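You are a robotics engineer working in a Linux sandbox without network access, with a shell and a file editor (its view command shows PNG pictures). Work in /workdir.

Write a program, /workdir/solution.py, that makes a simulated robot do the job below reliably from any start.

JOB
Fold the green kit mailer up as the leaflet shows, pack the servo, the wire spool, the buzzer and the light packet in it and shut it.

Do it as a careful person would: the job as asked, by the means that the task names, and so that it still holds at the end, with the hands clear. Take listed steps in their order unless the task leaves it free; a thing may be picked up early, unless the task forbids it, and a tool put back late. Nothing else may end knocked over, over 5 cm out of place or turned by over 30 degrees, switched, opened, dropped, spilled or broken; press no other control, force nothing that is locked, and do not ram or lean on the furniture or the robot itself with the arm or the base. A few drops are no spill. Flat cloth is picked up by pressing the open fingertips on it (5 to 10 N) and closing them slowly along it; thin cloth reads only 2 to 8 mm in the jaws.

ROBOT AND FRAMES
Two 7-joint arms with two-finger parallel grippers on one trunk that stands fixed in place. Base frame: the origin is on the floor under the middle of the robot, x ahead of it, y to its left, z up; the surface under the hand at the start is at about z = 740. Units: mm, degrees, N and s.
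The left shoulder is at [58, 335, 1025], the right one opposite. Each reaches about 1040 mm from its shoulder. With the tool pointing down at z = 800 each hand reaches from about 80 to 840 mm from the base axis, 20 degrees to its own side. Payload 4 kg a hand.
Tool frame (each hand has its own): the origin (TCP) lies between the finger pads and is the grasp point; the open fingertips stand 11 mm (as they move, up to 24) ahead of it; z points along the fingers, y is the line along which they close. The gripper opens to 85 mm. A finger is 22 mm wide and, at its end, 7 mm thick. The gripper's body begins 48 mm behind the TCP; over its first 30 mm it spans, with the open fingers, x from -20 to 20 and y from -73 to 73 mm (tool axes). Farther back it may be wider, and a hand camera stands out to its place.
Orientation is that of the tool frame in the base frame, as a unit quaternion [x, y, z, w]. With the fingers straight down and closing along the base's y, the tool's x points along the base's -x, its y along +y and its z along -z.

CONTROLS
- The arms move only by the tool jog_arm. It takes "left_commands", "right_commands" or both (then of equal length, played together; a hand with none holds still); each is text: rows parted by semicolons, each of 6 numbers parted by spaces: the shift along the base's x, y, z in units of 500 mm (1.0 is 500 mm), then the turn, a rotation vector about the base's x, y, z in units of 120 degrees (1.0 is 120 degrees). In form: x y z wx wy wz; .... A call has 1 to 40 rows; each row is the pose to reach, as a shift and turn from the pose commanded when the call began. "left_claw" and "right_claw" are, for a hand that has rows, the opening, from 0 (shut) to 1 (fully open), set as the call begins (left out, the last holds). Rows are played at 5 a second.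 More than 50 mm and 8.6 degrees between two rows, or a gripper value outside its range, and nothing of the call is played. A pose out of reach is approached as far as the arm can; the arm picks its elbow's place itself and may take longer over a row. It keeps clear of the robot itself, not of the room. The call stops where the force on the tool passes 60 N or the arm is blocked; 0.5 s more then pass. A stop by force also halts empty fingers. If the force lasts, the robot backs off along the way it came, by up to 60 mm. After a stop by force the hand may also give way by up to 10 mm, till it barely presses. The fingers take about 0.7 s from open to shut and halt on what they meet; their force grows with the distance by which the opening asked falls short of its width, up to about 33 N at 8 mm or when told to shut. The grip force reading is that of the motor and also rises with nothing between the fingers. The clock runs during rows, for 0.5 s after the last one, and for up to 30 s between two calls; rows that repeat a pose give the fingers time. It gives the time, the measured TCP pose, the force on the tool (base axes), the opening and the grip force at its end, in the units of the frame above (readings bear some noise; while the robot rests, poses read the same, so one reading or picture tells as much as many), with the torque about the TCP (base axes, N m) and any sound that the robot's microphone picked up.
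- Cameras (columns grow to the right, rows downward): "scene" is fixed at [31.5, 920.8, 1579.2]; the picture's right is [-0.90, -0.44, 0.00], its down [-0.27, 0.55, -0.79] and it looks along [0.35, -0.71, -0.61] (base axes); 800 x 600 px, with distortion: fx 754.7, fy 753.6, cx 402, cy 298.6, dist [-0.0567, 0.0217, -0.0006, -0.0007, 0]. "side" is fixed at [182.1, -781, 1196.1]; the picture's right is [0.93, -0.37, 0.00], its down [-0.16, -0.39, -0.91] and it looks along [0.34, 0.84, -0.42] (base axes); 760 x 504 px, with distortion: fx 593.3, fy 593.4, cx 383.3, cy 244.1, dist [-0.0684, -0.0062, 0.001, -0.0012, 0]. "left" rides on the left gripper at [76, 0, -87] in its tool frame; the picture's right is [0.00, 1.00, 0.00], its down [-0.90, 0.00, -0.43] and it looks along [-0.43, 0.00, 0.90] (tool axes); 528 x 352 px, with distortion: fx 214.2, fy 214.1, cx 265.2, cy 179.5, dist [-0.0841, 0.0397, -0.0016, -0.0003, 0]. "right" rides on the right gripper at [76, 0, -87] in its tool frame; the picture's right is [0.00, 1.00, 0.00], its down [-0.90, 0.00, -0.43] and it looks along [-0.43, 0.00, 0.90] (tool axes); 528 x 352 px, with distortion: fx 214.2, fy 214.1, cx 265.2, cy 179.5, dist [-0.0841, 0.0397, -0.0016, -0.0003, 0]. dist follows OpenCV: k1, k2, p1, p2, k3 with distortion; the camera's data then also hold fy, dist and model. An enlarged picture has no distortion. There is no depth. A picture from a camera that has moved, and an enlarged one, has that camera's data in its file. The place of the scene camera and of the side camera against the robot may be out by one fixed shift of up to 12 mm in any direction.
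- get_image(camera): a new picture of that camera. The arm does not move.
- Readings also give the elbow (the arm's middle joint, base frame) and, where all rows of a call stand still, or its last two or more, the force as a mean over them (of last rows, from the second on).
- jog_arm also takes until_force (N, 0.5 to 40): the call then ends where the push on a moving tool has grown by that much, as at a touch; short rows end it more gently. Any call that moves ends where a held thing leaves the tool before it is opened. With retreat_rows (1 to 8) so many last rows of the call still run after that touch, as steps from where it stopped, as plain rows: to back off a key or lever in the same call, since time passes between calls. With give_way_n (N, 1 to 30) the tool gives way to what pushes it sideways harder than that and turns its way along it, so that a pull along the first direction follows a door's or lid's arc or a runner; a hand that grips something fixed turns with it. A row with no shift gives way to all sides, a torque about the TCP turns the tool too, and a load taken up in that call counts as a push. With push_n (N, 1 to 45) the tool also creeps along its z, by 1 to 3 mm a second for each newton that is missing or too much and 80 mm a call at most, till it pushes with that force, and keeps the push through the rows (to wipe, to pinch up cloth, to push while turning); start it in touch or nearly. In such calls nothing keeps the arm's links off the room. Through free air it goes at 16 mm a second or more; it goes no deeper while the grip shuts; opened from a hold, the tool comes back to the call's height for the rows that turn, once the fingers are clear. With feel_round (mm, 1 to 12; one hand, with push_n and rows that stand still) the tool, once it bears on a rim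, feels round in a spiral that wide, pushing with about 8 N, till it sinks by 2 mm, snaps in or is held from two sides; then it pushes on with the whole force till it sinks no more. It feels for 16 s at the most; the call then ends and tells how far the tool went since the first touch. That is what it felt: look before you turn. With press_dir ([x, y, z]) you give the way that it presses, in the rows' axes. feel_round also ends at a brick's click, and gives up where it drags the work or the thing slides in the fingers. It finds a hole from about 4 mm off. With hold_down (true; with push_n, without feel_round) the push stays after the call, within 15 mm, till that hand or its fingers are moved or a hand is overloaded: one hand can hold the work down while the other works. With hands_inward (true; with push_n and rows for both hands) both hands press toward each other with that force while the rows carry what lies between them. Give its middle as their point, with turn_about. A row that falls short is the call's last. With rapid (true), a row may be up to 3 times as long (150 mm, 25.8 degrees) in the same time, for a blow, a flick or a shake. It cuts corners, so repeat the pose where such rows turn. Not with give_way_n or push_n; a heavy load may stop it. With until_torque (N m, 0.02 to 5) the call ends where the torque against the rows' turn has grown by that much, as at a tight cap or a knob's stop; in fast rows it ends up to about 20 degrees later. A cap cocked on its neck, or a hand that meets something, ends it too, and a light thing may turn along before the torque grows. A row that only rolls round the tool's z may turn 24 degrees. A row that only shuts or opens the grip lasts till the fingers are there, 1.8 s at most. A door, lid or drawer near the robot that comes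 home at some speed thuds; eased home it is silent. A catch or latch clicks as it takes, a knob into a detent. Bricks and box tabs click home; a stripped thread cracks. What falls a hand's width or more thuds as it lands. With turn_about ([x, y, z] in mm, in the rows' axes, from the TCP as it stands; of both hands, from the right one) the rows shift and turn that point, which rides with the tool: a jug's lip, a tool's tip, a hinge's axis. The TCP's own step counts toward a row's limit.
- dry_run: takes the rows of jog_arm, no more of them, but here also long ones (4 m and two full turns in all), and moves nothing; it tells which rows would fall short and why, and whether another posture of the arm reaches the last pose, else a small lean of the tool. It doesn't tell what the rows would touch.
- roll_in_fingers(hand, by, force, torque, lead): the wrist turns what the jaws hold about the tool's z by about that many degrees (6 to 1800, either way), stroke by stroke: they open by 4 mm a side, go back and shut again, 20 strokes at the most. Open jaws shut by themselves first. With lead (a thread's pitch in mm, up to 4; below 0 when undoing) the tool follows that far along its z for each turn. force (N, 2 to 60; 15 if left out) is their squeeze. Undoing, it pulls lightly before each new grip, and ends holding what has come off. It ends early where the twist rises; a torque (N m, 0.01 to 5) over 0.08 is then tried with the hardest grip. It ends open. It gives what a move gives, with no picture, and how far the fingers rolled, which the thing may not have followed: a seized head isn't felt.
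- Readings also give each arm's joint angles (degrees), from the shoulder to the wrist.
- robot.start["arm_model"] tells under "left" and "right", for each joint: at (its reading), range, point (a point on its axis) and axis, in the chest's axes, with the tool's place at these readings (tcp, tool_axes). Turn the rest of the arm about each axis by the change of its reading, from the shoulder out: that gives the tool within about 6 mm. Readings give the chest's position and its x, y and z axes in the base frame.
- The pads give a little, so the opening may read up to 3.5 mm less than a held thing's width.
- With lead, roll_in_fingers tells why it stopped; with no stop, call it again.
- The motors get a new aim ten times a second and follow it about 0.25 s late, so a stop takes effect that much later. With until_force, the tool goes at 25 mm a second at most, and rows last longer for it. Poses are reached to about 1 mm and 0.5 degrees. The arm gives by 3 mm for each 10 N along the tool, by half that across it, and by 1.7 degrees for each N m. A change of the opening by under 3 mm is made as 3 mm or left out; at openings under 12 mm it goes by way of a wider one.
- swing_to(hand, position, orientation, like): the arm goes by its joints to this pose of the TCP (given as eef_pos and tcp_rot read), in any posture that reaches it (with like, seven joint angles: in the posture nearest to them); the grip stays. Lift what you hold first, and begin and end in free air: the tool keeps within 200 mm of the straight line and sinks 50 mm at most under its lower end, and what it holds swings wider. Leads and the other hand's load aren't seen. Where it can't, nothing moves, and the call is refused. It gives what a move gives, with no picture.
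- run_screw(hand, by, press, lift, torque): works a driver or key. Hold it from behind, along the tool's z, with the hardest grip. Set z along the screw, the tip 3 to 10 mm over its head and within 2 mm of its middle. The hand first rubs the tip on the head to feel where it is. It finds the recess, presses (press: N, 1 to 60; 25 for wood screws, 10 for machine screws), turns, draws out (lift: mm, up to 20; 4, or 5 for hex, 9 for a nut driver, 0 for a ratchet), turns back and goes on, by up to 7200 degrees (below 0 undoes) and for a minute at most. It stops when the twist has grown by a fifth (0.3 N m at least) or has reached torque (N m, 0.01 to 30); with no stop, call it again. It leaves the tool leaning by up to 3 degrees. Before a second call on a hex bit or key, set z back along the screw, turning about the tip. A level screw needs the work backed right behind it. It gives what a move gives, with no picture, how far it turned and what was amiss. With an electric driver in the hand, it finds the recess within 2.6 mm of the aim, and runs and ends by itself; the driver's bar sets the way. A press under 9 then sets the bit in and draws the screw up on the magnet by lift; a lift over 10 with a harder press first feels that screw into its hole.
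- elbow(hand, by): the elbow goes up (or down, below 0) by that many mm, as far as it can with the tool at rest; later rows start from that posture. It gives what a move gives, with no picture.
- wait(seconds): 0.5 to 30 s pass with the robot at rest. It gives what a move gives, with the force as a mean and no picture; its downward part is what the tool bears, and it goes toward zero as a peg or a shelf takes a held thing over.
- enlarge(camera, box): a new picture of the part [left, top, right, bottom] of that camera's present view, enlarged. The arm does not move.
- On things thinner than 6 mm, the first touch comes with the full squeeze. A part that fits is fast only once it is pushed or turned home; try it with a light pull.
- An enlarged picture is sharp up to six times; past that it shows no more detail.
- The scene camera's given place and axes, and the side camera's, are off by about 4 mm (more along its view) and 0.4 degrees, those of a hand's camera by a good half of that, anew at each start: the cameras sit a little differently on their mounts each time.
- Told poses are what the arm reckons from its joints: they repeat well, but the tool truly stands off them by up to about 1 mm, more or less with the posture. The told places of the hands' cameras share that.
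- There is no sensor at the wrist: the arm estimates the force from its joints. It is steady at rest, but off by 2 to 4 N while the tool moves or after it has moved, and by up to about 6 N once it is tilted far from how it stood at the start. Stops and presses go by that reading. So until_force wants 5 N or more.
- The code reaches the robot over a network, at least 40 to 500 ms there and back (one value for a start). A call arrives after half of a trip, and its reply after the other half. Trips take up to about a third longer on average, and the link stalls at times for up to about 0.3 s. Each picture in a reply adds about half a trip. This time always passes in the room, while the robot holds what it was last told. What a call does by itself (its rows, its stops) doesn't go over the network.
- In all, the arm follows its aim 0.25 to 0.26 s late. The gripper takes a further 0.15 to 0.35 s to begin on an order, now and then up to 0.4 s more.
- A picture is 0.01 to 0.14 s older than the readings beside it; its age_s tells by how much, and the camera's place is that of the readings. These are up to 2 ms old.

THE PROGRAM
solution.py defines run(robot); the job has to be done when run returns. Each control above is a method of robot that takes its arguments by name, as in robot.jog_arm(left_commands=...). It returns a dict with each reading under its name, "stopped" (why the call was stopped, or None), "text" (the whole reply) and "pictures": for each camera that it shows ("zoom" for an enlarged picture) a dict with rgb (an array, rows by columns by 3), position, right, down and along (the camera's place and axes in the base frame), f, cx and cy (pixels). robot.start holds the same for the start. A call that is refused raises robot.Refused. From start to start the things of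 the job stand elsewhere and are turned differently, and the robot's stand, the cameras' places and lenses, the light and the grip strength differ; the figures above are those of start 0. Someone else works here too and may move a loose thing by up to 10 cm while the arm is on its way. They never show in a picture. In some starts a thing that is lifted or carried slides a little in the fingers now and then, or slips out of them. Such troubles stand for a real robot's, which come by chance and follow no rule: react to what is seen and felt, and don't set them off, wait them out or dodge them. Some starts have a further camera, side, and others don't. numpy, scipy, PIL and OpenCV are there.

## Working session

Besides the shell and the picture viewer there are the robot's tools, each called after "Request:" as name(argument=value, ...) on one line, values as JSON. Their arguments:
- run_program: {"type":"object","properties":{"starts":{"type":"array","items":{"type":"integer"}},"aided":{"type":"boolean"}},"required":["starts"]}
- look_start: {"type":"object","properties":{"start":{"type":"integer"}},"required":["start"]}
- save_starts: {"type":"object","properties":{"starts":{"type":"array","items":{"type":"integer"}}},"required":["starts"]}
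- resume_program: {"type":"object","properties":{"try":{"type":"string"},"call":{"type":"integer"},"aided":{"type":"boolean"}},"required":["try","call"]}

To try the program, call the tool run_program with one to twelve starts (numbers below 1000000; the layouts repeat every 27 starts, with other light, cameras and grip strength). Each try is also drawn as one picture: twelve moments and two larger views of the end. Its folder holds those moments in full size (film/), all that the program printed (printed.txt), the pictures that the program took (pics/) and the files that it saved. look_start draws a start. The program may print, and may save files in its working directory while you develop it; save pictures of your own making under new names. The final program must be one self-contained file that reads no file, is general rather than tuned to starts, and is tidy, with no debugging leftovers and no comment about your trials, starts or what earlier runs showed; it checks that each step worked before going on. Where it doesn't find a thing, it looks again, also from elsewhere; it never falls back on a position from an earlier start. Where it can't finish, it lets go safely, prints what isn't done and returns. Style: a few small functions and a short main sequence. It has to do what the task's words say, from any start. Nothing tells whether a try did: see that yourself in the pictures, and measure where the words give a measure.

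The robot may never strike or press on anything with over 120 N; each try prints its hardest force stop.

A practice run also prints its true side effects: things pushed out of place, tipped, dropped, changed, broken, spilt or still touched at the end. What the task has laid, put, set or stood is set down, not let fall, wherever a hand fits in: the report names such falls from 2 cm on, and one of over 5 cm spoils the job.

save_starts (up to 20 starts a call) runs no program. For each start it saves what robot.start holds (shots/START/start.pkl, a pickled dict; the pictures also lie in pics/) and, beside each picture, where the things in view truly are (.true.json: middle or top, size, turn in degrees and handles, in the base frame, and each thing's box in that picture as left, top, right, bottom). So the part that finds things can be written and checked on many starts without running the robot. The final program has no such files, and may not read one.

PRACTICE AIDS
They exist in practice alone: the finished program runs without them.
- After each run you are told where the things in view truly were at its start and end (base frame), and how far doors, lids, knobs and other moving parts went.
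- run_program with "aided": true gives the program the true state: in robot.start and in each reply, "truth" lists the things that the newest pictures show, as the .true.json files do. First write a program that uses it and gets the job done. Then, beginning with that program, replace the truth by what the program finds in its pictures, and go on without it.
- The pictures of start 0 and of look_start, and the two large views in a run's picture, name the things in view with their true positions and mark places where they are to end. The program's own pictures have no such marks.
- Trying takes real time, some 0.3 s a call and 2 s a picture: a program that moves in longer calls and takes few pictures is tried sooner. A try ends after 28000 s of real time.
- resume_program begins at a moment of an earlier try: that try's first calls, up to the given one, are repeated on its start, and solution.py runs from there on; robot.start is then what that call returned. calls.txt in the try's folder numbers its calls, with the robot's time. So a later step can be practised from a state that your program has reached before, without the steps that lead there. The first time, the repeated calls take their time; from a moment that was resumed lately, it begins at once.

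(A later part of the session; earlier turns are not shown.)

View /workdir/pics/m.png

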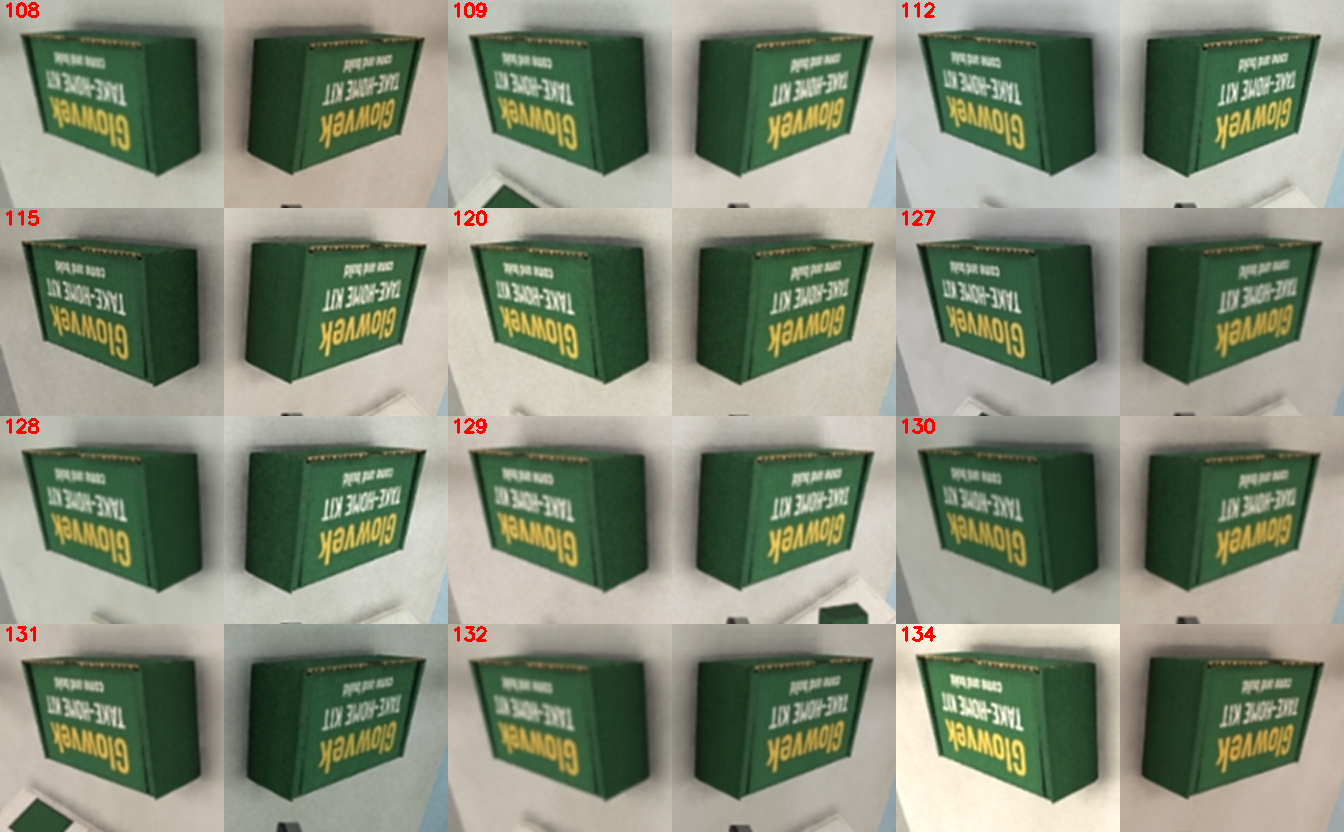

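Request:
run_program(starts=[1001,2028,3029,4056,5003,6030,7030,8003,9004,10004,11004,12004])

```text
start 1001: the program ran to its end; ended at 864 s after 366 calls; force stops 0; side effects: none; picture: runs/052_start1001/film.png
truly, at the start (base frame, mm): green kit mailer middle [413.0, 53.0, 741.0], turned -94.0 degrees; servo middle [568.0, 396.0, 749.0], turned -136.0 degrees; green kit mailer inside top [417.0, 53.0, 743.0], turned -94.0 degrees; wire spool middle [555.0, 276.0, 750.0], turned 125.0 degrees; buzzer middle [602.0, -167.0, 748.0], turned 133.0 degrees; light packet middle [415.0, -247.0, 749.0], turned -45.0 degrees; green kit mailer right back ear middle [492.0, -72.0, 741.0], turned to 0.0 degrees (shut 90.0, open 0.0); green kit mailer right lid wing middle [581.0, -68.0, 741.0], turned to 0.0 degrees (shut 90.0, open 0.0); green kit mailer right inner wall middle [401.0, -146.0, 741.0], turned to 0.0 degrees (shut 90.0, open 0.0); green kit mailer right wall top middle [403.0, -112.0, 741.0], turned to 0.0 degrees (shut 90.0, open 0.0); green kit mailer right outer wall middle [405.0, -77.0, 741.0], turned to -0.0 degrees (shut 90.0, open 0.0); green kit mailer back wall middle [501.0, 47.0, 741.0], turned to -0.0 degrees (shut 90.0, open 0.0); green kit mailer lid middle [587.0, 42.0, 741.0], turned to -0.0 degrees (shut 90.0, open 0.0); green kit mailer left inner wall middle [426.0, 252.0, 741.0], turned to 0.0 degrees (shut 90.0, open 0.0); green kit mailer right front ear middle [320.0, -62.0, 741.0], turned to -0.0 degrees (shut 90.0, open 0.0); green kit mailer left wall top middle [423.0, 217.0, 741.0], turned to 0.0 degrees (shut 90.0, open 0.0)
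truly, at the end (base frame, mm): green kit mailer middle [448.0, -5.0, 741.0], turned -92.0 degrees; servo middle [475.0, -38.0, 752.0], turned 92.0 degrees; green kit mailer inside top [452.0, -5.0, 743.0], turned -92.0 degrees; wire spool middle [476.0, 24.0, 753.0], turned 123.0 degrees; buzzer middle [424.0, 43.0, 751.0], turned 132.0 degrees; light packet middle [421.0, -26.0, 752.0], turned 88.0 degrees; green kit mailer left wall top middle [450.0, 90.0, 804.0], turned to 93.6 degrees (shut 90.0, open 0.0); green kit mailer right wall top middle [445.0, -100.0, 805.0], turned to 88.6 degrees (shut 90.0, open 0.0); green kit mailer left outer wall middle [450.0, 94.0, 773.0], turned to 89.6 degrees (shut 90.0, open 0.0); green kit mailer right outer wall middle [445.0, -103.0, 773.0], turned to 89.6 degrees (shut 90.0, open 0.0); green kit mailer left front ear middle [418.0, 91.0, 772.0], turned to 89.5 degrees (shut 90.0, open 0.0); green kit mailer left lid wing middle [451.0, 82.0, 779.0], turned to 89.7 degrees (shut 90.0, open 0.0); green kit mailer left inner wall middle [450.0, 87.0, 773.0], turned to 85.7 degrees (shut 90.0, open 0.0); green kit mailer right inner wall middle [445.0, -96.0, 774.0], turned to 90.7 degrees (shut 90.0, open 0.0); green kit mailer right lid wing middle [446.0, -92.0, 779.0], turned to 90.1 degrees (shut 90.0, open 0.0); green kit mailer right back ear middle [476.0, -101.0, 771.0], turned to 89.5 degrees (shut 90.0, open 0.0)
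truly, parts that move: green kit mailer right back ear turns from 90 (shut) to 0 (open) degrees: 0 at the start, -63.3 to 140.5 on the way, 89.5 at the end; green kit mailer right lid wing turns from 90 (shut) to 0 (open) degrees: 0 at the start, -0.3 to 156.7 on the way, 90.1 at the end; green kit mailer right inner wall turns from 90 (shut) to 0 (open) degrees: 0 at the start, 0 to 109.8 on the way, 90.7 at the end; green kit mailer right wall top turns from 90 (shut) to 0 (open) degrees: 0 at the start, -0.3 to 89 on the way, 88.6 at the end; green kit mailer right outer wall turns from 90 (shut) to 0 (open) degrees: -0 at the start, -0.1 to 90.6 on the way, 89.6 at the end; green kit mailer back wall turns from 90 (shut) to 0 (open) degrees: -0 at the start, -0 to 158.1 on the way, 91.1 at the end; green kit mailer lid turns from 90 (shut) to 0 (open) degrees: -0 at the start, -11.2 to 91.2 on the way, 91.2 at the end; green kit mailer left inner wall turns from 90 (shut) to 0 (open) degrees: 0 at the start, 0 to 104.7 on the way, 85.7 at the end
The mailer is folded, packed and shut.

start 2028: the program ran to its end; ended at 850 s after 371 calls; force stops 0; side effects: none; picture: runs/052_start2028/film.png
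truly, at the start (base frame, mm): green kit mailer middle [353.0, -68.0, 741.0], turned -78.0 degrees; servo middle [443.0, 199.0, 749.0], turned 46.0 degrees; green kit mailer inside top [357.0, -68.0, 743.0], turned -78.0 degrees; wire spool middle [572.0, 168.0, 750.0], turned -162.0 degrees; buzzer middle [468.0, -345.0, 748.0], turned -88.0 degrees; light packet middle [287.0, -415.0, 749.0], turned 111.0 degrees; green kit mailer left lid wing middle [500.0, 76.0, 741.0], turned to 0.0 degrees (shut 90.0, open 0.0); green kit mailer left back ear middle [412.0, 67.0, 741.0], turned to 0.0 degrees (shut 90.0, open 0.0); green kit mailer lid middle [523.0, -31.0, 741.0], turned to -0.0 degrees (shut 90.0, open 0.0); green kit mailer tuck flap middle [604.0, -14.0, 741.0], turned to -0.0 degrees (shut 90.0, open 0.0); green kit mailer back wall middle [439.0, -50.0, 741.0], turned to -0.0 degrees (shut 90.0, open 0.0); green kit mailer left outer wall middle [325.0, 59.0, 741.0], turned to -0.0 degrees (shut 90.0, open 0.0); green kit mailer left wall top middle [318.0, 93.0, 741.0], turned to 0.0 degrees (shut 90.0, open 0.0); green kit mailer left inner wall middle [310.0, 126.0, 741.0], turned to 0.0 degrees (shut 90.0, open 0.0); green kit mailer right inner wall middle [395.0, -263.0, 741.0], turned to 0.0 degrees (shut 90.0, open 0.0); green kit mailer right lid wing middle [547.0, -139.0, 741.0], turned to 0.0 degrees (shut 90.0, open 0.0)
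truly, at the end (base frame, mm): green kit mailer middle [456.0, -2.0, 741.0], turned -91.0 degrees; servo middle [480.0, -36.0, 752.0], turned -93.0 degrees; green kit mailer inside top [460.0, -2.0, 743.0], turned -91.0 degrees; wire spool middle [482.0, 29.0, 753.0], turned -161.0 degrees; buzzer middle [432.0, 45.0, 751.0], turned -84.0 degrees; light packet middle [430.0, -23.0, 752.0], turned 89.0 degrees; green kit mailer left wall top middle [456.0, 93.0, 804.0], turned to 92.3 degrees (shut 90.0, open 0.0); green kit mailer right wall top middle [455.0, -97.0, 805.0], turned to 83.6 degrees (shut 90.0, open 0.0); green kit mailer left outer wall middle [456.0, 97.0, 773.0], turned to 89.6 degrees (shut 90.0, open 0.0); green kit mailer right outer wall middle [455.0, -100.0, 773.0], turned to 89.6 degrees (shut 90.0, open 0.0); green kit mailer left front ear middle [425.0, 94.0, 772.0], turned to 89.5 degrees (shut 90.0, open 0.0); green kit mailer right front ear middle [423.0, -97.0, 772.0], turned to 89.5 degrees (shut 90.0, open 0.0); green kit mailer right inner wall middle [455.0, -93.0, 774.0], turned to 95.7 degrees (shut 90.0, open 0.0); green kit mailer left lid wing middle [457.0, 85.0, 779.0], turned to 89.9 degrees (shut 90.0, open 0.0); green kit mailer left inner wall middle [456.0, 89.0, 773.0], turned to 87.0 degrees (shut 90.0, open 0.0); green kit mailer right lid wing middle [456.0, -89.0, 779.0], turned to 90.1 degrees (shut 90.0, open 0.0)
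truly, parts that move: green kit mailer left lid wing turns from 90 (shut) to 0 (open) degrees: 0 at the start, 0 to 156.9 on the way, 89.9 at the end; green kit mailer left back ear turns from 90 (shut) to 0 (open) degrees: 0 at the start, -71.2 to 141.3 on the way, 89.5 at the end; green kit mailer lid turns from 90 (shut) to 0 (open) degrees: -0 at the start, -13.2 to 91.2 on the way, 91.2 at the end; green kit mailer tuck flap turns from 90 (shut) to 0 (open) degrees: -0 at the start, -0.7 to 112.6 on the way, 88.4 at the end; green kit mailer back wall turns from 90 (shut) to 0 (open) degrees: -0 at the start, -0 to 160.3 on the way, 91.1 at the end; green kit mailer left outer wall turns from 90 (shut) to 0 (open) degrees: -0 at the start, -0.1 to 90.4 on the way, 89.6 at the end; green kit mailer left wall top turns from 90 (shut) to 0 (open) degrees: 0 at the start, -0.7 to 99.2 on the way, 92.3 at the end; green kit mailer left inner wall turns from 90 (shut) to 0 (open) degrees: 0 at the start, 0 to 109.3 on the way, 87 at the end
The mailer is folded, packed and shut.

start 3029: the program ran to its end; ended at 996 s after 371 calls; force stops 0; side effects: none; picture: runs/052_start3029/film.png
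truly, at the start (base frame, mm): green kit mailer middle [406.0, 92.0, 741.0], turned -73.0 degrees; servo middle [579.0, 380.0, 749.0], turned -178.0 degrees; green kit mailer inside top [409.0, 93.0, 743.0], turned -73.0 degrees; wire spool middle [644.0, 305.0, 750.0], turned 148.0 degrees; buzzer middle [618.0, -76.0, 748.0], turned 148.0 degrees; light packet middle [495.0, -228.0, 749.0], turned -58.0 degrees; green kit mailer right inner wall middle [463.0, -98.0, 741.0], turned to 0.0 degrees (shut 90.0, open 0.0); green kit mailer right wall top middle [454.0, -66.0, 741.0], turned to 0.0 degrees (shut 90.0, open 0.0); green kit mailer right back ear middle [523.0, 2.0, 741.0], turned to 0.0 degrees (shut 90.0, open 0.0); green kit mailer right outer wall middle [443.0, -32.0, 741.0], turned to -0.0 degrees (shut 90.0, open 0.0); green kit mailer left back ear middle [454.0, 232.0, 741.0], turned to 0.0 degrees (shut 90.0, open 0.0); green kit mailer right lid wing middle [605.0, 37.0, 741.0], turned to 0.0 degrees (shut 90.0, open 0.0); green kit mailer left lid wing middle [541.0, 248.0, 741.0], turned to 0.0 degrees (shut 90.0, open 0.0); green kit mailer right front ear middle [358.0, -48.0, 741.0], turned to -0.0 degrees (shut 90.0, open 0.0); green kit mailer left wall top middle [358.0, 250.0, 741.0], turned to 0.0 degrees (shut 90.0, open 0.0); green kit mailer left inner wall middle [348.0, 283.0, 741.0], turned to 0.0 degrees (shut 90.0, open 0.0)
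truly, at the end (base frame, mm): green kit mailer middle [450.0, -9.0, 742.0], turned -90.0 degrees; servo middle [480.0, -43.0, 752.0], turned 93.0 degrees; green kit mailer inside top [454.0, -9.0, 743.0], turned -90.0 degrees; wire spool middle [477.0, 20.0, 753.0], turned 149.0 degrees; buzzer middle [426.0, 38.0, 752.0], turned 158.0 degrees; light packet middle [424.0, -31.0, 752.0], turned 90.0 degrees; green kit mailer left wall top middle [450.0, 86.0, 804.0], turned to 95.0 degrees (shut 90.0, open 0.0); green kit mailer right wall top middle [450.0, -104.0, 805.0], turned to 88.2 degrees (shut 90.0, open 0.0); green kit mailer left outer wall middle [450.0, 90.0, 773.0], turned to 89.6 degrees (shut 90.0, open 0.0); green kit mailer right outer wall middle [450.0, -107.0, 773.0], turned to 89.6 degrees (shut 90.0, open 0.0); green kit mailer left front ear middle [418.0, 86.0, 772.0], turned to 89.5 degrees (shut 90.0, open 0.0); green kit mailer left inner wall middle [450.0, 83.0, 773.0], turned to 85.3 degrees (shut 90.0, open 0.0); green kit mailer left lid wing middle [451.0, 77.0, 779.0], turned to 92.3 degrees (shut 90.0, open 0.0); green kit mailer left back ear middle [481.0, 86.0, 771.0], turned to 89.5 degrees (shut 90.0, open 0.0); green kit mailer right front ear middle [418.0, -104.0, 772.0], turned to 89.5 degrees (shut 90.0, open 0.0); green kit mailer right inner wall middle [450.0, -100.0, 774.0], turned to 91.1 degrees (shut 90.0, open 0.0)
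truly, parts that move: green kit mailer right inner wall turns from 90 (shut) to 0 (open) degrees: 0 at the start, 0 to 110.2 on the way, 91.1 at the end; green kit mailer right wall top turns from 90 (shut) to 0 (open) degrees: 0 at the start, -0.2 to 92.8 on the way, 88.2 at the end; green kit mailer right back ear turns from 90 (shut) to 0 (open) degrees: 0 at the start, -68.7 to 143.9 on the way, 89.5 at the end; green kit mailer right outer wall turns from 90 (shut) to 0 (open) degrees: -0 at the start, -0.1 to 90.4 on the way, 89.6 at the end; green kit mailer left back ear turns from 90 (shut) to 0 (open) degrees: 0 at the start, -68.7 to 144.5 on the way, 89.5 at the end; green kit mailer right lid wing turns from 90 (shut) to 0 (open) degrees: 0 at the start, 0 to 157.4 on the way, 91.7 at the end; green kit mailer left lid wing turns from 90 (shut) to 0 (open) degrees: 0 at the start, 0 to 159.2 on the way, 92.3 at the end; green kit mailer right front ear turns from 90 (shut) to 0 (open) degrees: -0 at the start, -54.7 to 144 on the way, 89.5 at the end
Trouble: the light packet slipped
Trouble: the fingers missed the buzzer
The mailer is folded, packed and shut.

start 4056: the program ran to its end; ended at 859 s after 362 calls; force stops 0; side effects: none; picture: runs/052_start4056/film.png
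truly, at the start (base frame, mm): green kit mailer middle [449.0, 10.0, 741.0], turned -116.0 degrees; servo middle [594.0, 272.0, 749.0], turned -177.0 degrees; green kit mailer inside top [453.0, 8.0, 743.0], turned -116.0 degrees; wire spool middle [617.0, 391.0, 750.0], turned 46.0 degrees; buzzer middle [611.0, -266.0, 748.0], turned 90.0 degrees; light packet middle [374.0, -277.0, 749.0], turned -44.0 degrees; green kit mailer right lid wing middle [559.0, -166.0, 741.0], turned to 0.0 degrees (shut 90.0, open 0.0); green kit mailer right back ear middle [475.0, -136.0, 741.0], turned to 0.0 degrees (shut 90.0, open 0.0); green kit mailer right outer wall middle [393.0, -107.0, 741.0], turned to -0.0 degrees (shut 90.0, open 0.0); green kit mailer right wall top middle [377.0, -139.0, 741.0], turned to 0.0 degrees (shut 90.0, open 0.0); green kit mailer lid middle [606.0, -67.0, 741.0], turned to -0.0 degrees (shut 90.0, open 0.0); green kit mailer right inner wall middle [362.0, -170.0, 741.0], turned to 0.0 degrees (shut 90.0, open 0.0); green kit mailer back wall middle [529.0, -29.0, 741.0], turned to -0.0 degrees (shut 90.0, open 0.0); green kit mailer left inner wall middle [536.0, 189.0, 741.0], turned to 0.0 degrees (shut 90.0, open 0.0); green kit mailer left wall top middle [521.0, 158.0, 741.0], turned to 0.0 degrees (shut 90.0, open 0.0); green kit mailer left front ear middle [424.0, 155.0, 741.0], turned to -0.0 degrees (shut 90.0, open 0.0)
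truly, at the end (base frame, mm): green kit mailer middle [451.0, -8.0, 741.0], turned -90.0 degrees; servo middle [481.0, -42.0, 752.0], turned 91.0 degrees; green kit mailer inside top [455.0, -8.0, 743.0], turned -90.0 degrees; wire spool middle [479.0, 21.0, 753.0], turned 45.0 degrees; buzzer middle [429.0, 39.0, 751.0], turned 91.0 degrees; light packet middle [426.0, -30.0, 752.0], turned 89.0 degrees; green kit mailer right wall top middle [451.0, -103.0, 805.0], turned to 87.8 degrees (shut 90.0, open 0.0); green kit mailer left wall top middle [452.0, 87.0, 805.0], turned to 90.1 degrees (shut 90.0, open 0.0); green kit mailer right outer wall middle [451.0, -107.0, 773.0], turned to 89.6 degrees (shut 90.0, open 0.0); green kit mailer left outer wall middle [452.0, 90.0, 773.0], turned to 89.6 degrees (shut 90.0, open 0.0); green kit mailer right front ear middle [419.0, -103.0, 772.0], turned to 89.5 degrees (shut 90.0, open 0.0); green kit mailer right inner wall middle [451.0, -100.0, 774.0], turned to 91.6 degrees (shut 90.0, open 0.0); green kit mailer left front ear middle [420.0, 87.0, 772.0], turned to 89.5 degrees (shut 90.0, open 0.0); green kit mailer right lid wing middle [452.0, -95.0, 779.0], turned to 91.4 degrees (shut 90.0, open 0.0); green kit mailer left inner wall middle [452.0, 83.0, 774.0], turned to 89.3 degrees (shut 90.0, open 0.0); green kit mailer right back ear middle [482.0, -103.0, 771.0], turned to 89.5 degrees (shut 90.0, open 0.0)
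truly, parts that move: green kit mailer right lid wing turns from 90 (shut) to 0 (open) degrees: 0 at the start, 0 to 158.8 on the way, 91.4 at the end; green kit mailer right back ear turns from 90 (shut) to 0 (open) degrees: 0 at the start, -69.8 to 143.1 on the way, 89.5 at the end; green kit mailer right outer wall turns from 90 (shut) to 0 (open) degrees: -0 at the start, -0.1 to 90.4 on the way, 89.6 at the end; green kit mailer right wall top turns from 90 (shut) to 0 (open) degrees: 0 at the start, -0.3 to 91.2 on the way, 87.8 at the end; green kit mailer lid turns from 90 (shut) to 0 (open) degrees: -0 at the start, -12.7 to 91.2 on the way, 91.2 at the end; green kit mailer right inner wall turns from 90 (shut) to 0 (open) degrees: 0 at the start, 0 to 110.9 on the way, 91.6 at the end; green kit mailer back wall turns from 90 (shut) to 0 (open) degrees: -0 at the start, -0 to 159.8 on the way, 91.1 at the end; green kit mailer left inner wall turns from 90 (shut) to 0 (open) degrees: 0 at the start, 0 to 108.8 on the way, 89.3 at the end
The mailer is folded, packed and shut.

start 5003: the program ran to its end; ended at 1122 s after 486 calls; force stops 0; side effects: none; picture: runs/052_start5003/film.png
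truly, at the start (base frame, mm): green kit mailer middle [405.0, -1.0, 741.0], turned -67.0 degrees; servo middle [439.0, 254.0, 749.0], turned -139.0 degrees; green kit mailer inside top [409.0, 1.0, 743.0], turned -67.0 degrees; wire spool middle [591.0, 285.0, 750.0], turned -120.0 degrees; buzzer middle [670.0, -338.0, 748.0], turned -159.0 degrees; light packet middle [618.0, -181.0, 749.0], turned -6.0 degrees; green kit mailer right inner wall middle [483.0, -184.0, 741.0], turned to 0.0 degrees (shut 90.0, open 0.0); green kit mailer left lid wing middle [523.0, 169.0, 741.0], turned to 0.0 degrees (shut 90.0, open 0.0); green kit mailer right wall top middle [470.0, -152.0, 741.0], turned to 0.0 degrees (shut 90.0, open 0.0); green kit mailer right outer wall middle [456.0, -120.0, 741.0], turned to -0.0 degrees (shut 90.0, open 0.0); green kit mailer right back ear middle [532.0, -77.0, 741.0], turned to 0.0 degrees (shut 90.0, open 0.0); green kit mailer left back ear middle [438.0, 144.0, 741.0], turned to 0.0 degrees (shut 90.0, open 0.0); green kit mailer lid middle [566.0, 68.0, 741.0], turned to -0.0 degrees (shut 90.0, open 0.0); green kit mailer right front ear middle [372.0, -145.0, 741.0], turned to -0.0 degrees (shut 90.0, open 0.0); green kit mailer right lid wing middle [609.0, -34.0, 741.0], turned to 0.0 degrees (shut 90.0, open 0.0); green kit mailer back wall middle [486.0, 34.0, 741.0], turned to -0.0 degrees (shut 90.0, open 0.0)
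truly, at the end (base frame, mm): green kit mailer middle [466.0, -15.0, 741.0], turned -86.0 degrees; servo middle [495.0, -49.0, 752.0], turned -89.0 degrees; green kit mailer inside top [470.0, -15.0, 743.0], turned -86.0 degrees; wire spool middle [492.0, 14.0, 753.0], turned -116.0 degrees; buzzer middle [439.0, 30.0, 751.0], turned -153.0 degrees; light packet middle [444.0, -39.0, 752.0], turned 95.0 degrees; green kit mailer right wall top middle [473.0, -110.0, 805.0], turned to 84.5 degrees (shut 90.0, open 0.0); green kit mailer left wall top middle [458.0, 80.0, 804.0], turned to 93.2 degrees (shut 90.0, open 0.0); green kit mailer right lid wing middle [469.0, -102.0, 817.0], turned to 90.4 degrees (shut 90.0, open 0.0); green kit mailer left lid wing middle [456.0, 71.0, 817.0], turned to 90.9 degrees (shut 90.0, open 0.0); green kit mailer right outer wall middle [473.0, -114.0, 773.0], turned to 89.6 degrees (shut 90.0, open 0.0); green kit mailer left outer wall middle [458.0, 83.0, 773.0], turned to 89.6 degrees (shut 90.0, open 0.0); green kit mailer right front ear middle [442.0, -113.0, 771.0], turned to 89.5 degrees (shut 90.0, open 0.0); green kit mailer right inner wall middle [473.0, -106.0, 774.0], turned to 94.8 degrees (shut 90.0, open 0.0); green kit mailer left front ear middle [427.0, 77.0, 771.0], turned to 89.5 degrees (shut 90.0, open 0.0); green kit mailer left inner wall middle [459.0, 76.0, 773.0], turned to 86.1 degrees (shut 90.0, open 0.0)
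truly, parts that move: green kit mailer right inner wall turns from 90 (shut) to 0 (open) degrees: 0 at the start, 0 to 110 on the way, 94.8 at the end; green kit mailer left lid wing turns from 90 (shut) to 0 (open) degrees: 0 at the start, 0 to 156.8 on the way, 90.9 at the end; green kit mailer right wall top turns from 90 (shut) to 0 (open) degrees: 0 at the start, -0.4 to 88.8 on the way, 84.5 at the end; green kit mailer right outer wall turns from 90 (shut) to 0 (open) degrees: -0 at the start, -0.1 to 90.4 on the way, 89.6 at the end; green kit mailer right back ear turns from 90 (shut) to 0 (open) degrees: 0 at the start, -71.1 to 142.3 on the way, 89.5 at the end; green kit mailer left back ear turns from 90 (shut) to 0 (open) degrees: 0 at the start, -71.1 to 145.5 on the way, 89.5 at the end; green kit mailer lid turns from 90 (shut) to 0 (open) degrees: -0 at the start, -13.4 to 87.1 on the way, 54 at the end; green kit mailer right front ear turns from 90 (shut) to 0 (open) degrees: -0 at the start, -55.8 to 144.6 on the way, 89.5 at the end
Trouble: the servo has moved
Not done: shut the lid

start 6030: the program ran to its end; ended at 970 s after 417 calls; force stops 0; side effects: none; picture: runs/052_start6030/film.png
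truly, at the start (base frame, mm): green kit mailer middle [452.0, -46.0, 741.0], turned -65.0 degrees; servo middle [556.0, 279.0, 749.0], turned -121.0 degrees; green kit mailer inside top [456.0, -44.0, 743.0], turned -65.0 degrees; wire spool middle [466.0, 256.0, 750.0], turned 56.0 degrees; buzzer middle [662.0, -185.0, 748.0], turned 149.0 degrees; light packet middle [395.0, -298.0, 749.0], turned 77.0 degrees; green kit mailer right wall top middle [522.0, -195.0, 741.0], turned to 0.0 degrees (shut 90.0, open 0.0); green kit mailer right inner wall middle [536.0, -226.0, 741.0], turned to 0.0 degrees (shut 90.0, open 0.0); green kit mailer right outer wall middle [507.0, -164.0, 741.0], turned to -0.0 degrees (shut 90.0, open 0.0); green kit mailer right front ear middle [424.0, -191.0, 741.0], turned to -0.0 degrees (shut 90.0, open 0.0); green kit mailer right back ear middle [581.0, -118.0, 741.0], turned to 0.0 degrees (shut 90.0, open 0.0); green kit mailer front wall middle [373.0, -83.0, 741.0], turned to 0.0 degrees (shut 90.0, open 0.0); green kit mailer back wall middle [532.0, -8.0, 741.0], turned to -0.0 degrees (shut 90.0, open 0.0); green kit mailer right lid wing middle [657.0, -72.0, 741.0], turned to 0.0 degrees (shut 90.0, open 0.0); green kit mailer left inner wall middle [368.0, 135.0, 741.0], turned to 0.0 degrees (shut 90.0, open 0.0); green kit mailer left wall top middle [383.0, 104.0, 741.0], turned to 0.0 degrees (shut 90.0, open 0.0)
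truly, at the end (base frame, mm): green kit mailer middle [450.0, -14.0, 741.0], turned -89.0 degrees; servo middle [477.0, -47.0, 752.0], turned -90.0 degrees; green kit mailer inside top [454.0, -14.0, 743.0], turned -89.0 degrees; wire spool middle [476.0, 17.0, 753.0], turned 56.0 degrees; buzzer middle [426.0, 31.0, 751.0], turned 152.0 degrees; light packet middle [425.0, -36.0, 752.0], turned 90.0 degrees; green kit mailer left wall top middle [448.0, 81.0, 804.0], turned to 90.8 degrees (shut 90.0, open 0.0); green kit mailer right wall top middle [452.0, -109.0, 805.0], turned to 84.6 degrees (shut 90.0, open 0.0); green kit mailer left outer wall middle [448.0, 85.0, 773.0], turned to 89.6 degrees (shut 90.0, open 0.0); green kit mailer right outer wall middle [452.0, -112.0, 773.0], turned to 89.6 degrees (shut 90.0, open 0.0); green kit mailer left front ear middle [416.0, 81.0, 772.0], turned to 89.5 degrees (shut 90.0, open 0.0); green kit mailer right front ear middle [420.0, -110.0, 772.0], turned to 89.5 degrees (shut 90.0, open 0.0); green kit mailer right inner wall middle [452.0, -105.0, 774.0], turned to 94.7 degrees (shut 90.0, open 0.0); green kit mailer left lid wing middle [449.0, 73.0, 779.0], turned to 89.7 degrees (shut 90.0, open 0.0); green kit mailer left inner wall middle [448.0, 78.0, 773.0], turned to 88.6 degrees (shut 90.0, open 0.0); green kit mailer right lid wing middle [453.0, -100.0, 779.0], turned to 91.5 degrees (shut 90.0, open 0.0)
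truly, parts that move: green kit mailer right wall top turns from 90 (shut) to 0 (open) degrees: 0 at the start, -0.3 to 88.4 on the way, 84.6 at the end; green kit mailer right inner wall turns from 90 (shut) to 0 (open) degrees: 0 at the start, 0 to 110.4 on the way, 94.7 at the end; green kit mailer right outer wall turns from 90 (shut) to 0 (open) degrees: -0 at the start, -0.1 to 90.4 on the way, 89.6 at the end; green kit mailer right front ear turns from 90 (shut) to 0 (open) degrees: -0 at the start, -60.2 to 144.7 on the way, 89.5 at the end; green kit mailer right back ear turns from 90 (shut) to 0 (open) degrees: 0 at the start, -72.3 to 142.6 on the way, 89.5 at the end; green kit mailer front wall turns from 90 (shut) to 0 (open) degrees: 0 at the start, -0.1 to 155.5 on the way, 89.2 at the end; green kit mailer back wall turns from 90 (shut) to 0 (open) degrees: -0 at the start, -0 to 160.6 on the way, 91.1 at the end; green kit mailer right lid wing turns from 90 (shut) to 0 (open) degrees: 0 at the start, -0.1 to 158.3 on the way, 91.5 at the end
The mailer is folded, packed and shut.

start 7030: the program ran to its end; ended at 862 s after 363 calls; force stops 0; side effects: none; picture: runs/052_start7030/film.png
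truly, at the start (base frame, mm): green kit mailer middle [435.0, 109.0, 741.0], turned -83.0 degrees; servo middle [545.0, 367.0, 749.0], turned -69.0 degrees; green kit mailer inside top [439.0, 109.0, 743.0], turned -83.0 degrees; wire spool middle [637.0, 439.0, 750.0], turned 120.0 degrees; buzzer middle [600.0, -153.0, 748.0], turned 13.0 degrees; light packet middle [700.0, -192.0, 749.0], turned -94.0 degrees; green kit mailer right inner wall middle [458.0, -89.0, 741.0], turned to 0.0 degrees (shut 90.0, open 0.0); green kit mailer right wall top middle [454.0, -55.0, 741.0], turned to 0.0 degrees (shut 90.0, open 0.0); green kit mailer right back ear middle [534.0, 0.0, 741.0], turned to 0.0 degrees (shut 90.0, open 0.0); green kit mailer right outer wall middle [450.0, -20.0, 741.0], turned to -0.0 degrees (shut 90.0, open 0.0); green kit mailer left inner wall middle [412.0, 307.0, 741.0], turned to 0.0 degrees (shut 90.0, open 0.0); green kit mailer left wall top middle [416.0, 273.0, 741.0], turned to 0.0 degrees (shut 90.0, open 0.0); green kit mailer left back ear middle [507.0, 238.0, 741.0], turned to 0.0 degrees (shut 90.0, open 0.0); green kit mailer right lid wing middle [621.0, 20.0, 741.0], turned to 0.0 degrees (shut 90.0, open 0.0); green kit mailer left outer wall middle [420.0, 238.0, 741.0], turned to -0.0 degrees (shut 90.0, open 0.0); green kit mailer right front ear middle [362.0, -20.0, 741.0], turned to -0.0 degrees (shut 90.0, open 0.0)
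truly, at the end (base frame, mm): green kit mailer middle [450.0, -9.0, 742.0], turned -90.0 degrees; servo middle [479.0, -41.0, 753.0], turned -91.0 degrees; green kit mailer inside top [454.0, -9.0, 743.0], turned -90.0 degrees; wire spool middle [478.0, 21.0, 753.0], turned 120.0 degrees; buzzer middle [427.0, 38.0, 752.0], turned 10.0 degrees; light packet middle [424.0, -31.0, 752.0], turned -89.0 degrees; green kit mailer left wall top middle [450.0, 86.0, 804.0], turned to 95.0 degrees (shut 90.0, open 0.0); green kit mailer right wall top middle [451.0, -104.0, 805.0], turned to 87.6 degrees (shut 90.0, open 0.0); green kit mailer left outer wall middle [450.0, 90.0, 773.0], turned to 89.6 degrees (shut 90.0, open 0.0); green kit mailer right outer wall middle [451.0, -107.0, 773.0], turned to 89.6 degrees (shut 90.0, open 0.0); green kit mailer left front ear middle [418.0, 86.0, 772.0], turned to 89.5 degrees (shut 90.0, open 0.0); green kit mailer left inner wall middle [450.0, 83.0, 773.0], turned to 85.2 degrees (shut 90.0, open 0.0); green kit mailer left lid wing middle [451.0, 78.0, 779.0], turned to 91.8 degrees (shut 90.0, open 0.0); green kit mailer right front ear middle [419.0, -104.0, 772.0], turned to 89.5 degrees (shut 90.0, open 0.0); green kit mailer right inner wall middle [451.0, -100.0, 774.0], turned to 91.8 degrees (shut 90.0, open 0.0); green kit mailer right lid wing middle [452.0, -95.0, 779.0], turned to 91.1 degrees (shut 90.0, open 0.0)
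truly, parts that move: green kit mailer right inner wall turns from 90 (shut) to 0 (open) degrees: 0 at the start, 0 to 110.3 on the way, 91.8 at the end; green kit mailer right wall top turns from 90 (shut) to 0 (open) degrees: 0 at the start, -0.2 to 90.2 on the way, 87.6 at the end; green kit mailer right back ear turns from 90 (shut) to 0 (open) degrees: 0 at the start, -69.8 to 142.8 on the way, 89.5 at the end; green kit mailer right outer wall turns from 90 (shut) to 0 (open) degrees: -0 at the start, -0.1 to 90.4 on the way, 89.6 at the end; green kit mailer left inner wall turns from 90 (shut) to 0 (open) degrees: 0 at the start, 0 to 100.6 on the way, 85.2 at the end; green kit mailer left wall top turns from 90 (shut) to 0 (open) degrees: 0 at the start, -0.6 to 99.3 on the way, 95 at the end; green kit mailer left back ear turns from 90 (shut) to 0 (open) degrees: 0 at the start, -69.8 to 143.5 on the way, 89.5 at the end; green kit mailer right lid wing turns from 90 (shut) to 0 (open) degrees: 0 at the start, -0.1 to 158 on the way, 91.1 at the end
The mailer is folded, packed and shut.

start 8003: the program ran to its end; ended at 905 s after 364 calls; force stops 0; side effects: none; picture: runs/052_start8003/film.png
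truly, at the start (base frame, mm): green kit mailer middle [489.0, 33.0, 741.0], turned -101.0 degrees; servo middle [632.0, 261.0, 749.0], turned -104.0 degrees; green kit mailer inside top [493.0, 33.0, 743.0], turned -101.0 degrees; wire spool middle [445.0, 339.0, 750.0], turned -16.0 degrees; buzzer middle [656.0, -347.0, 748.0], turned -4.0 degrees; light packet middle [583.0, -242.0, 749.0], turned -9.0 degrees; green kit mailer left wall top middle [520.0, 195.0, 741.0], turned to 0.0 degrees (shut 90.0, open 0.0); green kit mailer left outer wall middle [513.0, 161.0, 741.0], turned to -0.0 degrees (shut 90.0, open 0.0); green kit mailer left inner wall middle [526.0, 229.0, 741.0], turned to 0.0 degrees (shut 90.0, open 0.0); green kit mailer left front ear middle [426.0, 167.0, 741.0], turned to -0.0 degrees (shut 90.0, open 0.0); green kit mailer left back ear middle [597.0, 135.0, 741.0], turned to 0.0 degrees (shut 90.0, open 0.0); green kit mailer front wall middle [403.0, 50.0, 741.0], turned to 0.0 degrees (shut 90.0, open 0.0); green kit mailer right back ear middle [553.0, -100.0, 741.0], turned to 0.0 degrees (shut 90.0, open 0.0); green kit mailer right wall top middle [459.0, -129.0, 741.0], turned to 0.0 degrees (shut 90.0, open 0.0); green kit mailer right inner wall middle [453.0, -162.0, 741.0], turned to 0.0 degrees (shut 90.0, open 0.0); green kit mailer right outer wall middle [466.0, -94.0, 741.0], turned to -0.0 degrees (shut 90.0, open 0.0)
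truly, at the end (base frame, mm): green kit mailer middle [454.0, -4.0, 741.0], turned -91.0 degrees; servo middle [480.0, -38.0, 752.0], turned -93.0 degrees; green kit mailer inside top [458.0, -4.0, 743.0], turned -91.0 degrees; wire spool middle [480.0, 25.0, 753.0], turned -16.0 degrees; buzzer middle [433.0, 38.0, 751.0], turned -8.0 degrees; light packet middle [431.0, -25.0, 752.0], turned 89.0 degrees; green kit mailer right wall top middle [453.0, -99.0, 805.0], turned to 86.6 degrees (shut 90.0, open 0.0); green kit mailer left wall top middle [455.0, 91.0, 804.0], turned to 93.8 degrees (shut 90.0, open 0.0); green kit mailer right outer wall middle [453.0, -102.0, 773.0], turned to 89.6 degrees (shut 90.0, open 0.0); green kit mailer left outer wall middle [455.0, 95.0, 773.0], turned to 89.6 degrees (shut 90.0, open 0.0); green kit mailer right front ear middle [421.0, -98.0, 772.0], turned to 89.5 degrees (shut 90.0, open 0.0); green kit mailer right inner wall middle [453.0, -95.0, 774.0], turned to 92.8 degrees (shut 90.0, open 0.0); green kit mailer right lid wing middle [454.0, -90.0, 779.0], turned to 92.4 degrees (shut 90.0, open 0.0); green kit mailer left front ear middle [423.0, 92.0, 772.0], turned to 89.5 degrees (shut 90.0, open 0.0); green kit mailer right back ear middle [484.0, -99.0, 771.0], turned to 89.5 degrees (shut 90.0, open 0.0); green kit mailer left inner wall middle [455.0, 88.0, 773.0], turned to 85.6 degrees (shut 90.0, open 0.0)
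truly, parts that move: green kit mailer left wall top turns from 90 (shut) to 0 (open) degrees: 0 at the start, -0.4 to 99.2 on the way, 93.8 at the end; green kit mailer left outer wall turns from 90 (shut) to 0 (open) degrees: -0 at the start, -0.1 to 90.4 on the way, 89.6 at the end; green kit mailer left inner wall turns from 90 (shut) to 0 (open) degrees: 0 at the start, 0 to 106.5 on the way, 85.6 at the end; green kit mailer left front ear turns from 90 (shut) to 0 (open) degrees: -0 at the start, -54.1 to 144.3 on the way, 89.5 at the end; green kit mailer left back ear turns from 90 (shut) to 0 (open) degrees: 0 at the start, -63.4 to 144.3 on the way, 89.5 at the end; green kit mailer front wall turns from 90 (shut) to 0 (open) degrees: 0 at the start, -0.1 to 153.6 on the way, 89.2 at the end; green kit mailer right back ear turns from 90 (shut) to 0 (open) degrees: 0 at the start, -63.4 to 143 on the way, 89.5 at the end; green kit mailer right wall top turns from 90 (shut) to 0 (open) degrees: 0 at the start, -0.2 to 91.2 on the way, 86.6 at the end
Trouble: the buzzer slipped
The mailer is folded, packed and shut.

start 9004: the program ran to its end; ended at 997 s after 348 calls; force stops 0; side effects: none; picture: runs/052_start9004/film.png
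truly, at the start (base frame, mm): green kit mailer middle [397.0, 135.0, 741.0], turned -55.0 degrees; servo middle [500.0, 413.0, 749.0], turned -111.0 degrees; green kit mailer inside top [400.0, 137.0, 743.0], turned -55.0 degrees; wire spool middle [376.0, 378.0, 750.0], turned 20.0 degrees; buzzer middle [496.0, -224.0, 748.0], turned -34.0 degrees; light packet middle [552.0, -137.0, 749.0], turned -62.0 degrees; green kit mailer right front ear middle [395.0, -13.0, 741.0], turned to -0.0 degrees (shut 90.0, open 0.0); green kit mailer right outer wall middle [472.0, 29.0, 741.0], turned to -0.0 degrees (shut 90.0, open 0.0); green kit mailer right wall top middle [492.0, 0.0, 741.0], turned to 0.0 degrees (shut 90.0, open 0.0); green kit mailer front wall middle [325.0, 84.0, 741.0], turned to 0.0 degrees (shut 90.0, open 0.0); green kit mailer right inner wall middle [512.0, -28.0, 741.0], turned to 0.0 degrees (shut 90.0, open 0.0); green kit mailer left lid wing middle [476.0, 326.0, 741.0], turned to 0.0 degrees (shut 90.0, open 0.0); green kit mailer right back ear middle [537.0, 87.0, 741.0], turned to 0.0 degrees (shut 90.0, open 0.0); green kit mailer left back ear middle [398.0, 283.0, 741.0], turned to 0.0 degrees (shut 90.0, open 0.0); green kit mailer back wall middle [469.0, 186.0, 741.0], turned to -0.0 degrees (shut 90.0, open 0.0); green kit mailer lid middle [539.0, 236.0, 741.0], turned to -0.0 degrees (shut 90.0, open 0.0)
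truly, at the end (base frame, mm): green kit mailer middle [453.0, -10.0, 741.0], turned -88.0 degrees; servo middle [481.0, -45.0, 752.0], turned -87.0 degrees; green kit mailer inside top [457.0, -10.0, 743.0], turned -88.0 degrees; wire spool middle [479.0, 17.0, 753.0], turned -69.0 degrees; buzzer middle [427.0, 36.0, 751.0], turned -32.0 degrees; light packet middle [429.0, -33.0, 752.0], turned -88.0 degrees; green kit mailer right wall top middle [457.0, -106.0, 805.0], turned to 87.7 degrees (shut 90.0, open 0.0); green kit mailer left wall top middle [450.0, 85.0, 804.0], turned to 93.2 degrees (shut 90.0, open 0.0); green kit mailer right outer wall middle [457.0, -109.0, 773.0], turned to 89.6 degrees (shut 90.0, open 0.0); green kit mailer left outer wall middle [450.0, 88.0, 773.0], turned to 89.6 degrees (shut 90.0, open 0.0); green kit mailer left front ear middle [418.0, 83.0, 772.0], turned to 89.5 degrees (shut 90.0, open 0.0); green kit mailer right front ear middle [425.0, -107.0, 772.0], turned to 89.5 degrees (shut 90.0, open 0.0); green kit mailer right inner wall middle [457.0, -102.0, 774.0], turned to 91.7 degrees (shut 90.0, open 0.0); green kit mailer left inner wall middle [450.0, 81.0, 773.0], turned to 86.1 degrees (shut 90.0, open 0.0); green kit mailer right lid wing middle [457.0, -96.0, 779.0], turned to 92.6 degrees (shut 90.0, open 0.0); green kit mailer left lid wing middle [451.0, 76.0, 779.0], turned to 91.9 degrees (shut 90.0, open 0.0)
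truly, parts that move: green kit mailer right front ear turns from 90 (shut) to 0 (open) degrees: -0 at the start, -56.8 to 145.6 on the way, 89.5 at the end; green kit mailer right outer wall turns from 90 (shut) to 0 (open) degrees: -0 at the start, -0.1 to 90.4 on the way, 89.6 at the end; green kit mailer right wall top turns from 90 (shut) to 0 (open) degrees: 0 at the start, -0.3 to 92.9 on the way, 87.7 at the end; green kit mailer front wall turns from 90 (shut) to 0 (open) degrees: 0 at the start, 0 to 154.4 on the way, 89.2 at the end; green kit mailer right inner wall turns from 90 (shut) to 0 (open) degrees: 0 at the start, 0 to 110.3 on the way, 91.7 at the end; green kit mailer left lid wing turns from 90 (shut) to 0 (open) degrees: 0 at the start, 0 to 156.9 on the way, 91.9 at the end; green kit mailer right back ear turns from 90 (shut) to 0 (open) degrees: 0 at the start, -70.1 to 143.9 on the way, 89.5 at the end; green kit mailer left back ear turns from 90 (shut) to 0 (open) degrees: 0 at the start, -70.1 to 146.8 on the way, 89.5 at the end
The mailer is folded, packed and shut.

start 10004: the program ran to its end; ended at 860 s after 364 calls; force stops 0; side effects: none; picture: runs/052_start10004/film.png
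truly, at the start (base frame, mm): green kit mailer middle [409.0, -39.0, 741.0], turned -70.0 degrees; servo middle [549.0, 329.0, 749.0], turned 139.0 degrees; green kit mailer inside top [412.0, -38.0, 743.0], turned -70.0 degrees; wire spool middle [484.0, 199.0, 750.0], turned 64.0 degrees; buzzer middle [595.0, -292.0, 748.0], turned -168.0 degrees; light packet middle [345.0, -289.0, 749.0], turned 68.0 degrees; green kit mailer left lid wing middle [534.0, 125.0, 741.0], turned to 0.0 degrees (shut 90.0, open 0.0); green kit mailer left back ear middle [448.0, 103.0, 741.0], turned to 0.0 degrees (shut 90.0, open 0.0); green kit mailer right inner wall middle [478.0, -226.0, 741.0], turned to 0.0 degrees (shut 90.0, open 0.0); green kit mailer right wall top middle [466.0, -194.0, 741.0], turned to 0.0 degrees (shut 90.0, open 0.0); green kit mailer left inner wall middle [340.0, 148.0, 741.0], turned to 0.0 degrees (shut 90.0, open 0.0); green kit mailer right outer wall middle [454.0, -161.0, 741.0], turned to -0.0 degrees (shut 90.0, open 0.0); green kit mailer left wall top middle [352.0, 115.0, 741.0], turned to 0.0 degrees (shut 90.0, open 0.0); green kit mailer right front ear middle [369.0, -182.0, 741.0], turned to -0.0 degrees (shut 90.0, open 0.0); green kit mailer left outer wall middle [364.0, 83.0, 741.0], turned to -0.0 degrees (shut 90.0, open 0.0); green kit mailer right back ear middle [532.0, -122.0, 741.0], turned to 0.0 degrees (shut 90.0, open 0.0)
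truly, at the end (base frame, mm): green kit mailer middle [449.0, -10.0, 741.0], turned -90.0 degrees; servo middle [479.0, -44.0, 752.0], turned 93.0 degrees; green kit mailer inside top [453.0, -10.0, 743.0], turned -90.0 degrees; wire spool middle [477.0, 18.0, 753.0], turned 63.0 degrees; buzzer middle [426.0, 36.0, 751.0], turned -171.0 degrees; light packet middle [422.0, -33.0, 752.0], turned 90.0 degrees; green kit mailer right wall top middle [450.0, -105.0, 805.0], turned to 85.4 degrees (shut 90.0, open 0.0); green kit mailer left wall top middle [448.0, 85.0, 804.0], turned to 93.9 degrees (shut 90.0, open 0.0); green kit mailer right outer wall middle [450.0, -109.0, 773.0], turned to 89.6 degrees (shut 90.0, open 0.0); green kit mailer left outer wall middle [448.0, 88.0, 773.0], turned to 89.6 degrees (shut 90.0, open 0.0); green kit mailer left front ear middle [416.0, 85.0, 772.0], turned to 89.5 degrees (shut 90.0, open 0.0); green kit mailer right inner wall middle [450.0, -102.0, 774.0], turned to 93.9 degrees (shut 90.0, open 0.0); green kit mailer right front ear middle [418.0, -106.0, 772.0], turned to 89.5 degrees (shut 90.0, open 0.0); green kit mailer right lid wing middle [451.0, -97.0, 779.0], turned to 90.9 degrees (shut 90.0, open 0.0); green kit mailer left inner wall middle [448.0, 81.0, 773.0], turned to 85.4 degrees (shut 90.0, open 0.0); green kit mailer left lid wing middle [449.0, 76.0, 779.0], turned to 92.1 degrees (shut 90.0, open 0.0)
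truly, parts that move: green kit mailer left lid wing turns from 90 (shut) to 0 (open) degrees: 0 at the start, 0 to 159 on the way, 92.1 at the end; green kit mailer left back ear turns from 90 (shut) to 0 (open) degrees: 0 at the start, -69.9 to 143.3 on the way, 89.5 at the end; green kit mailer right inner wall turns from 90 (shut) to 0 (open) degrees: 0 at the start, 0 to 109.9 on the way, 93.9 at the end; green kit mailer right wall top turns from 90 (shut) to 0 (open) degrees: 0 at the start, -0.3 to 89.2 on the way, 85.4 at the end; green kit mailer left inner wall turns from 90 (shut) to 0 (open) degrees: 0 at the start, 0 to 99.8 on the way, 85.4 at the end; green kit mailer right outer wall turns from 90 (shut) to 0 (open) degrees: -0 at the start, -0.1 to 90.4 on the way, 89.6 at the end; green kit mailer left wall top turns from 90 (shut) to 0 (open) degrees: 0 at the start, -0.6 to 99.3 on the way, 93.9 at the end; green kit mailer right front ear turns from 90 (shut) to 0 (open) degrees: -0 at the start, -52 to 144 on the way, 89.5 at the end
The mailer is folded, packed and shut.

start 11004: the program ran to its end; ended at 859 s after 344 calls; force stops 0; side effects: none; picture: runs/052_start11004/film.png
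truly, at the start (base frame, mm): green kit mailer middle [446.0, 33.0, 741.0], turned -119.0 degrees; servo middle [585.0, 407.0, 749.0], turned -78.0 degrees; green kit mailer inside top [449.0, 31.0, 743.0], turned -119.0 degrees; wire spool middle [697.0, 259.0, 750.0], turned 170.0 degrees; buzzer middle [714.0, -351.0, 748.0], turned 9.0 degrees; light packet middle [372.0, -341.0, 749.0], turned -91.0 degrees; green kit mailer right lid wing middle [545.0, -148.0, 741.0], turned to 0.0 degrees (shut 90.0, open 0.0); green kit mailer right back ear middle [463.0, -114.0, 741.0], turned to 0.0 degrees (shut 90.0, open 0.0); green kit mailer right inner wall middle [349.0, -141.0, 741.0], turned to 0.0 degrees (shut 90.0, open 0.0); green kit mailer right wall top middle [366.0, -111.0, 741.0], turned to 0.0 degrees (shut 90.0, open 0.0); green kit mailer left inner wall middle [542.0, 207.0, 741.0], turned to 0.0 degrees (shut 90.0, open 0.0); green kit mailer right outer wall middle [383.0, -81.0, 741.0], turned to -0.0 degrees (shut 90.0, open 0.0); green kit mailer left front ear middle [428.0, 180.0, 741.0], turned to -0.0 degrees (shut 90.0, open 0.0); green kit mailer left wall top middle [525.0, 177.0, 741.0], turned to 0.0 degrees (shut 90.0, open 0.0); green kit mailer lid middle [598.0, -51.0, 741.0], turned to -0.0 degrees (shut 90.0, open 0.0); green kit mailer left outer wall middle [509.0, 147.0, 741.0], turned to -0.0 degrees (shut 90.0, open 0.0)
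truly, at the end (base frame, mm): green kit mailer middle [450.0, -6.0, 741.0], turned -90.0 degrees; servo middle [477.0, -39.0, 752.0], turned -91.0 degrees; green kit mailer inside top [454.0, -6.0, 743.0], turned -90.0 degrees; wire spool middle [476.0, 24.0, 753.0], turned 172.0 degrees; buzzer middle [427.0, 40.0, 751.0], turned 9.0 degrees; light packet middle [428.0, -29.0, 752.0], turned -90.0 degrees; green kit mailer left wall top middle [449.0, 89.0, 804.0], turned to 94.3 degrees (shut 90.0, open 0.0); green kit mailer right wall top middle [450.0, -101.0, 805.0], turned to 84.8 degrees (shut 90.0, open 0.0); green kit mailer left outer wall middle [449.0, 93.0, 773.0], turned to 89.6 degrees (shut 90.0, open 0.0); green kit mailer right outer wall middle [450.0, -105.0, 773.0], turned to 89.6 degrees (shut 90.0, open 0.0); green kit mailer left front ear middle [418.0, 89.0, 772.0], turned to 89.5 degrees (shut 90.0, open 0.0); green kit mailer right front ear middle [418.0, -101.0, 772.0], turned to 89.5 degrees (shut 90.0, open 0.0); green kit mailer right inner wall middle [450.0, -97.0, 774.0], turned to 94.5 degrees (shut 90.0, open 0.0); green kit mailer left inner wall middle [449.0, 85.0, 773.0], turned to 85.0 degrees (shut 90.0, open 0.0); green kit mailer left lid wing middle [450.0, 80.0, 779.0], turned to 91.4 degrees (shut 90.0, open 0.0); green kit mailer right lid wing middle [451.0, -92.0, 779.0], turned to 92.9 degrees (shut 90.0, open 0.0)
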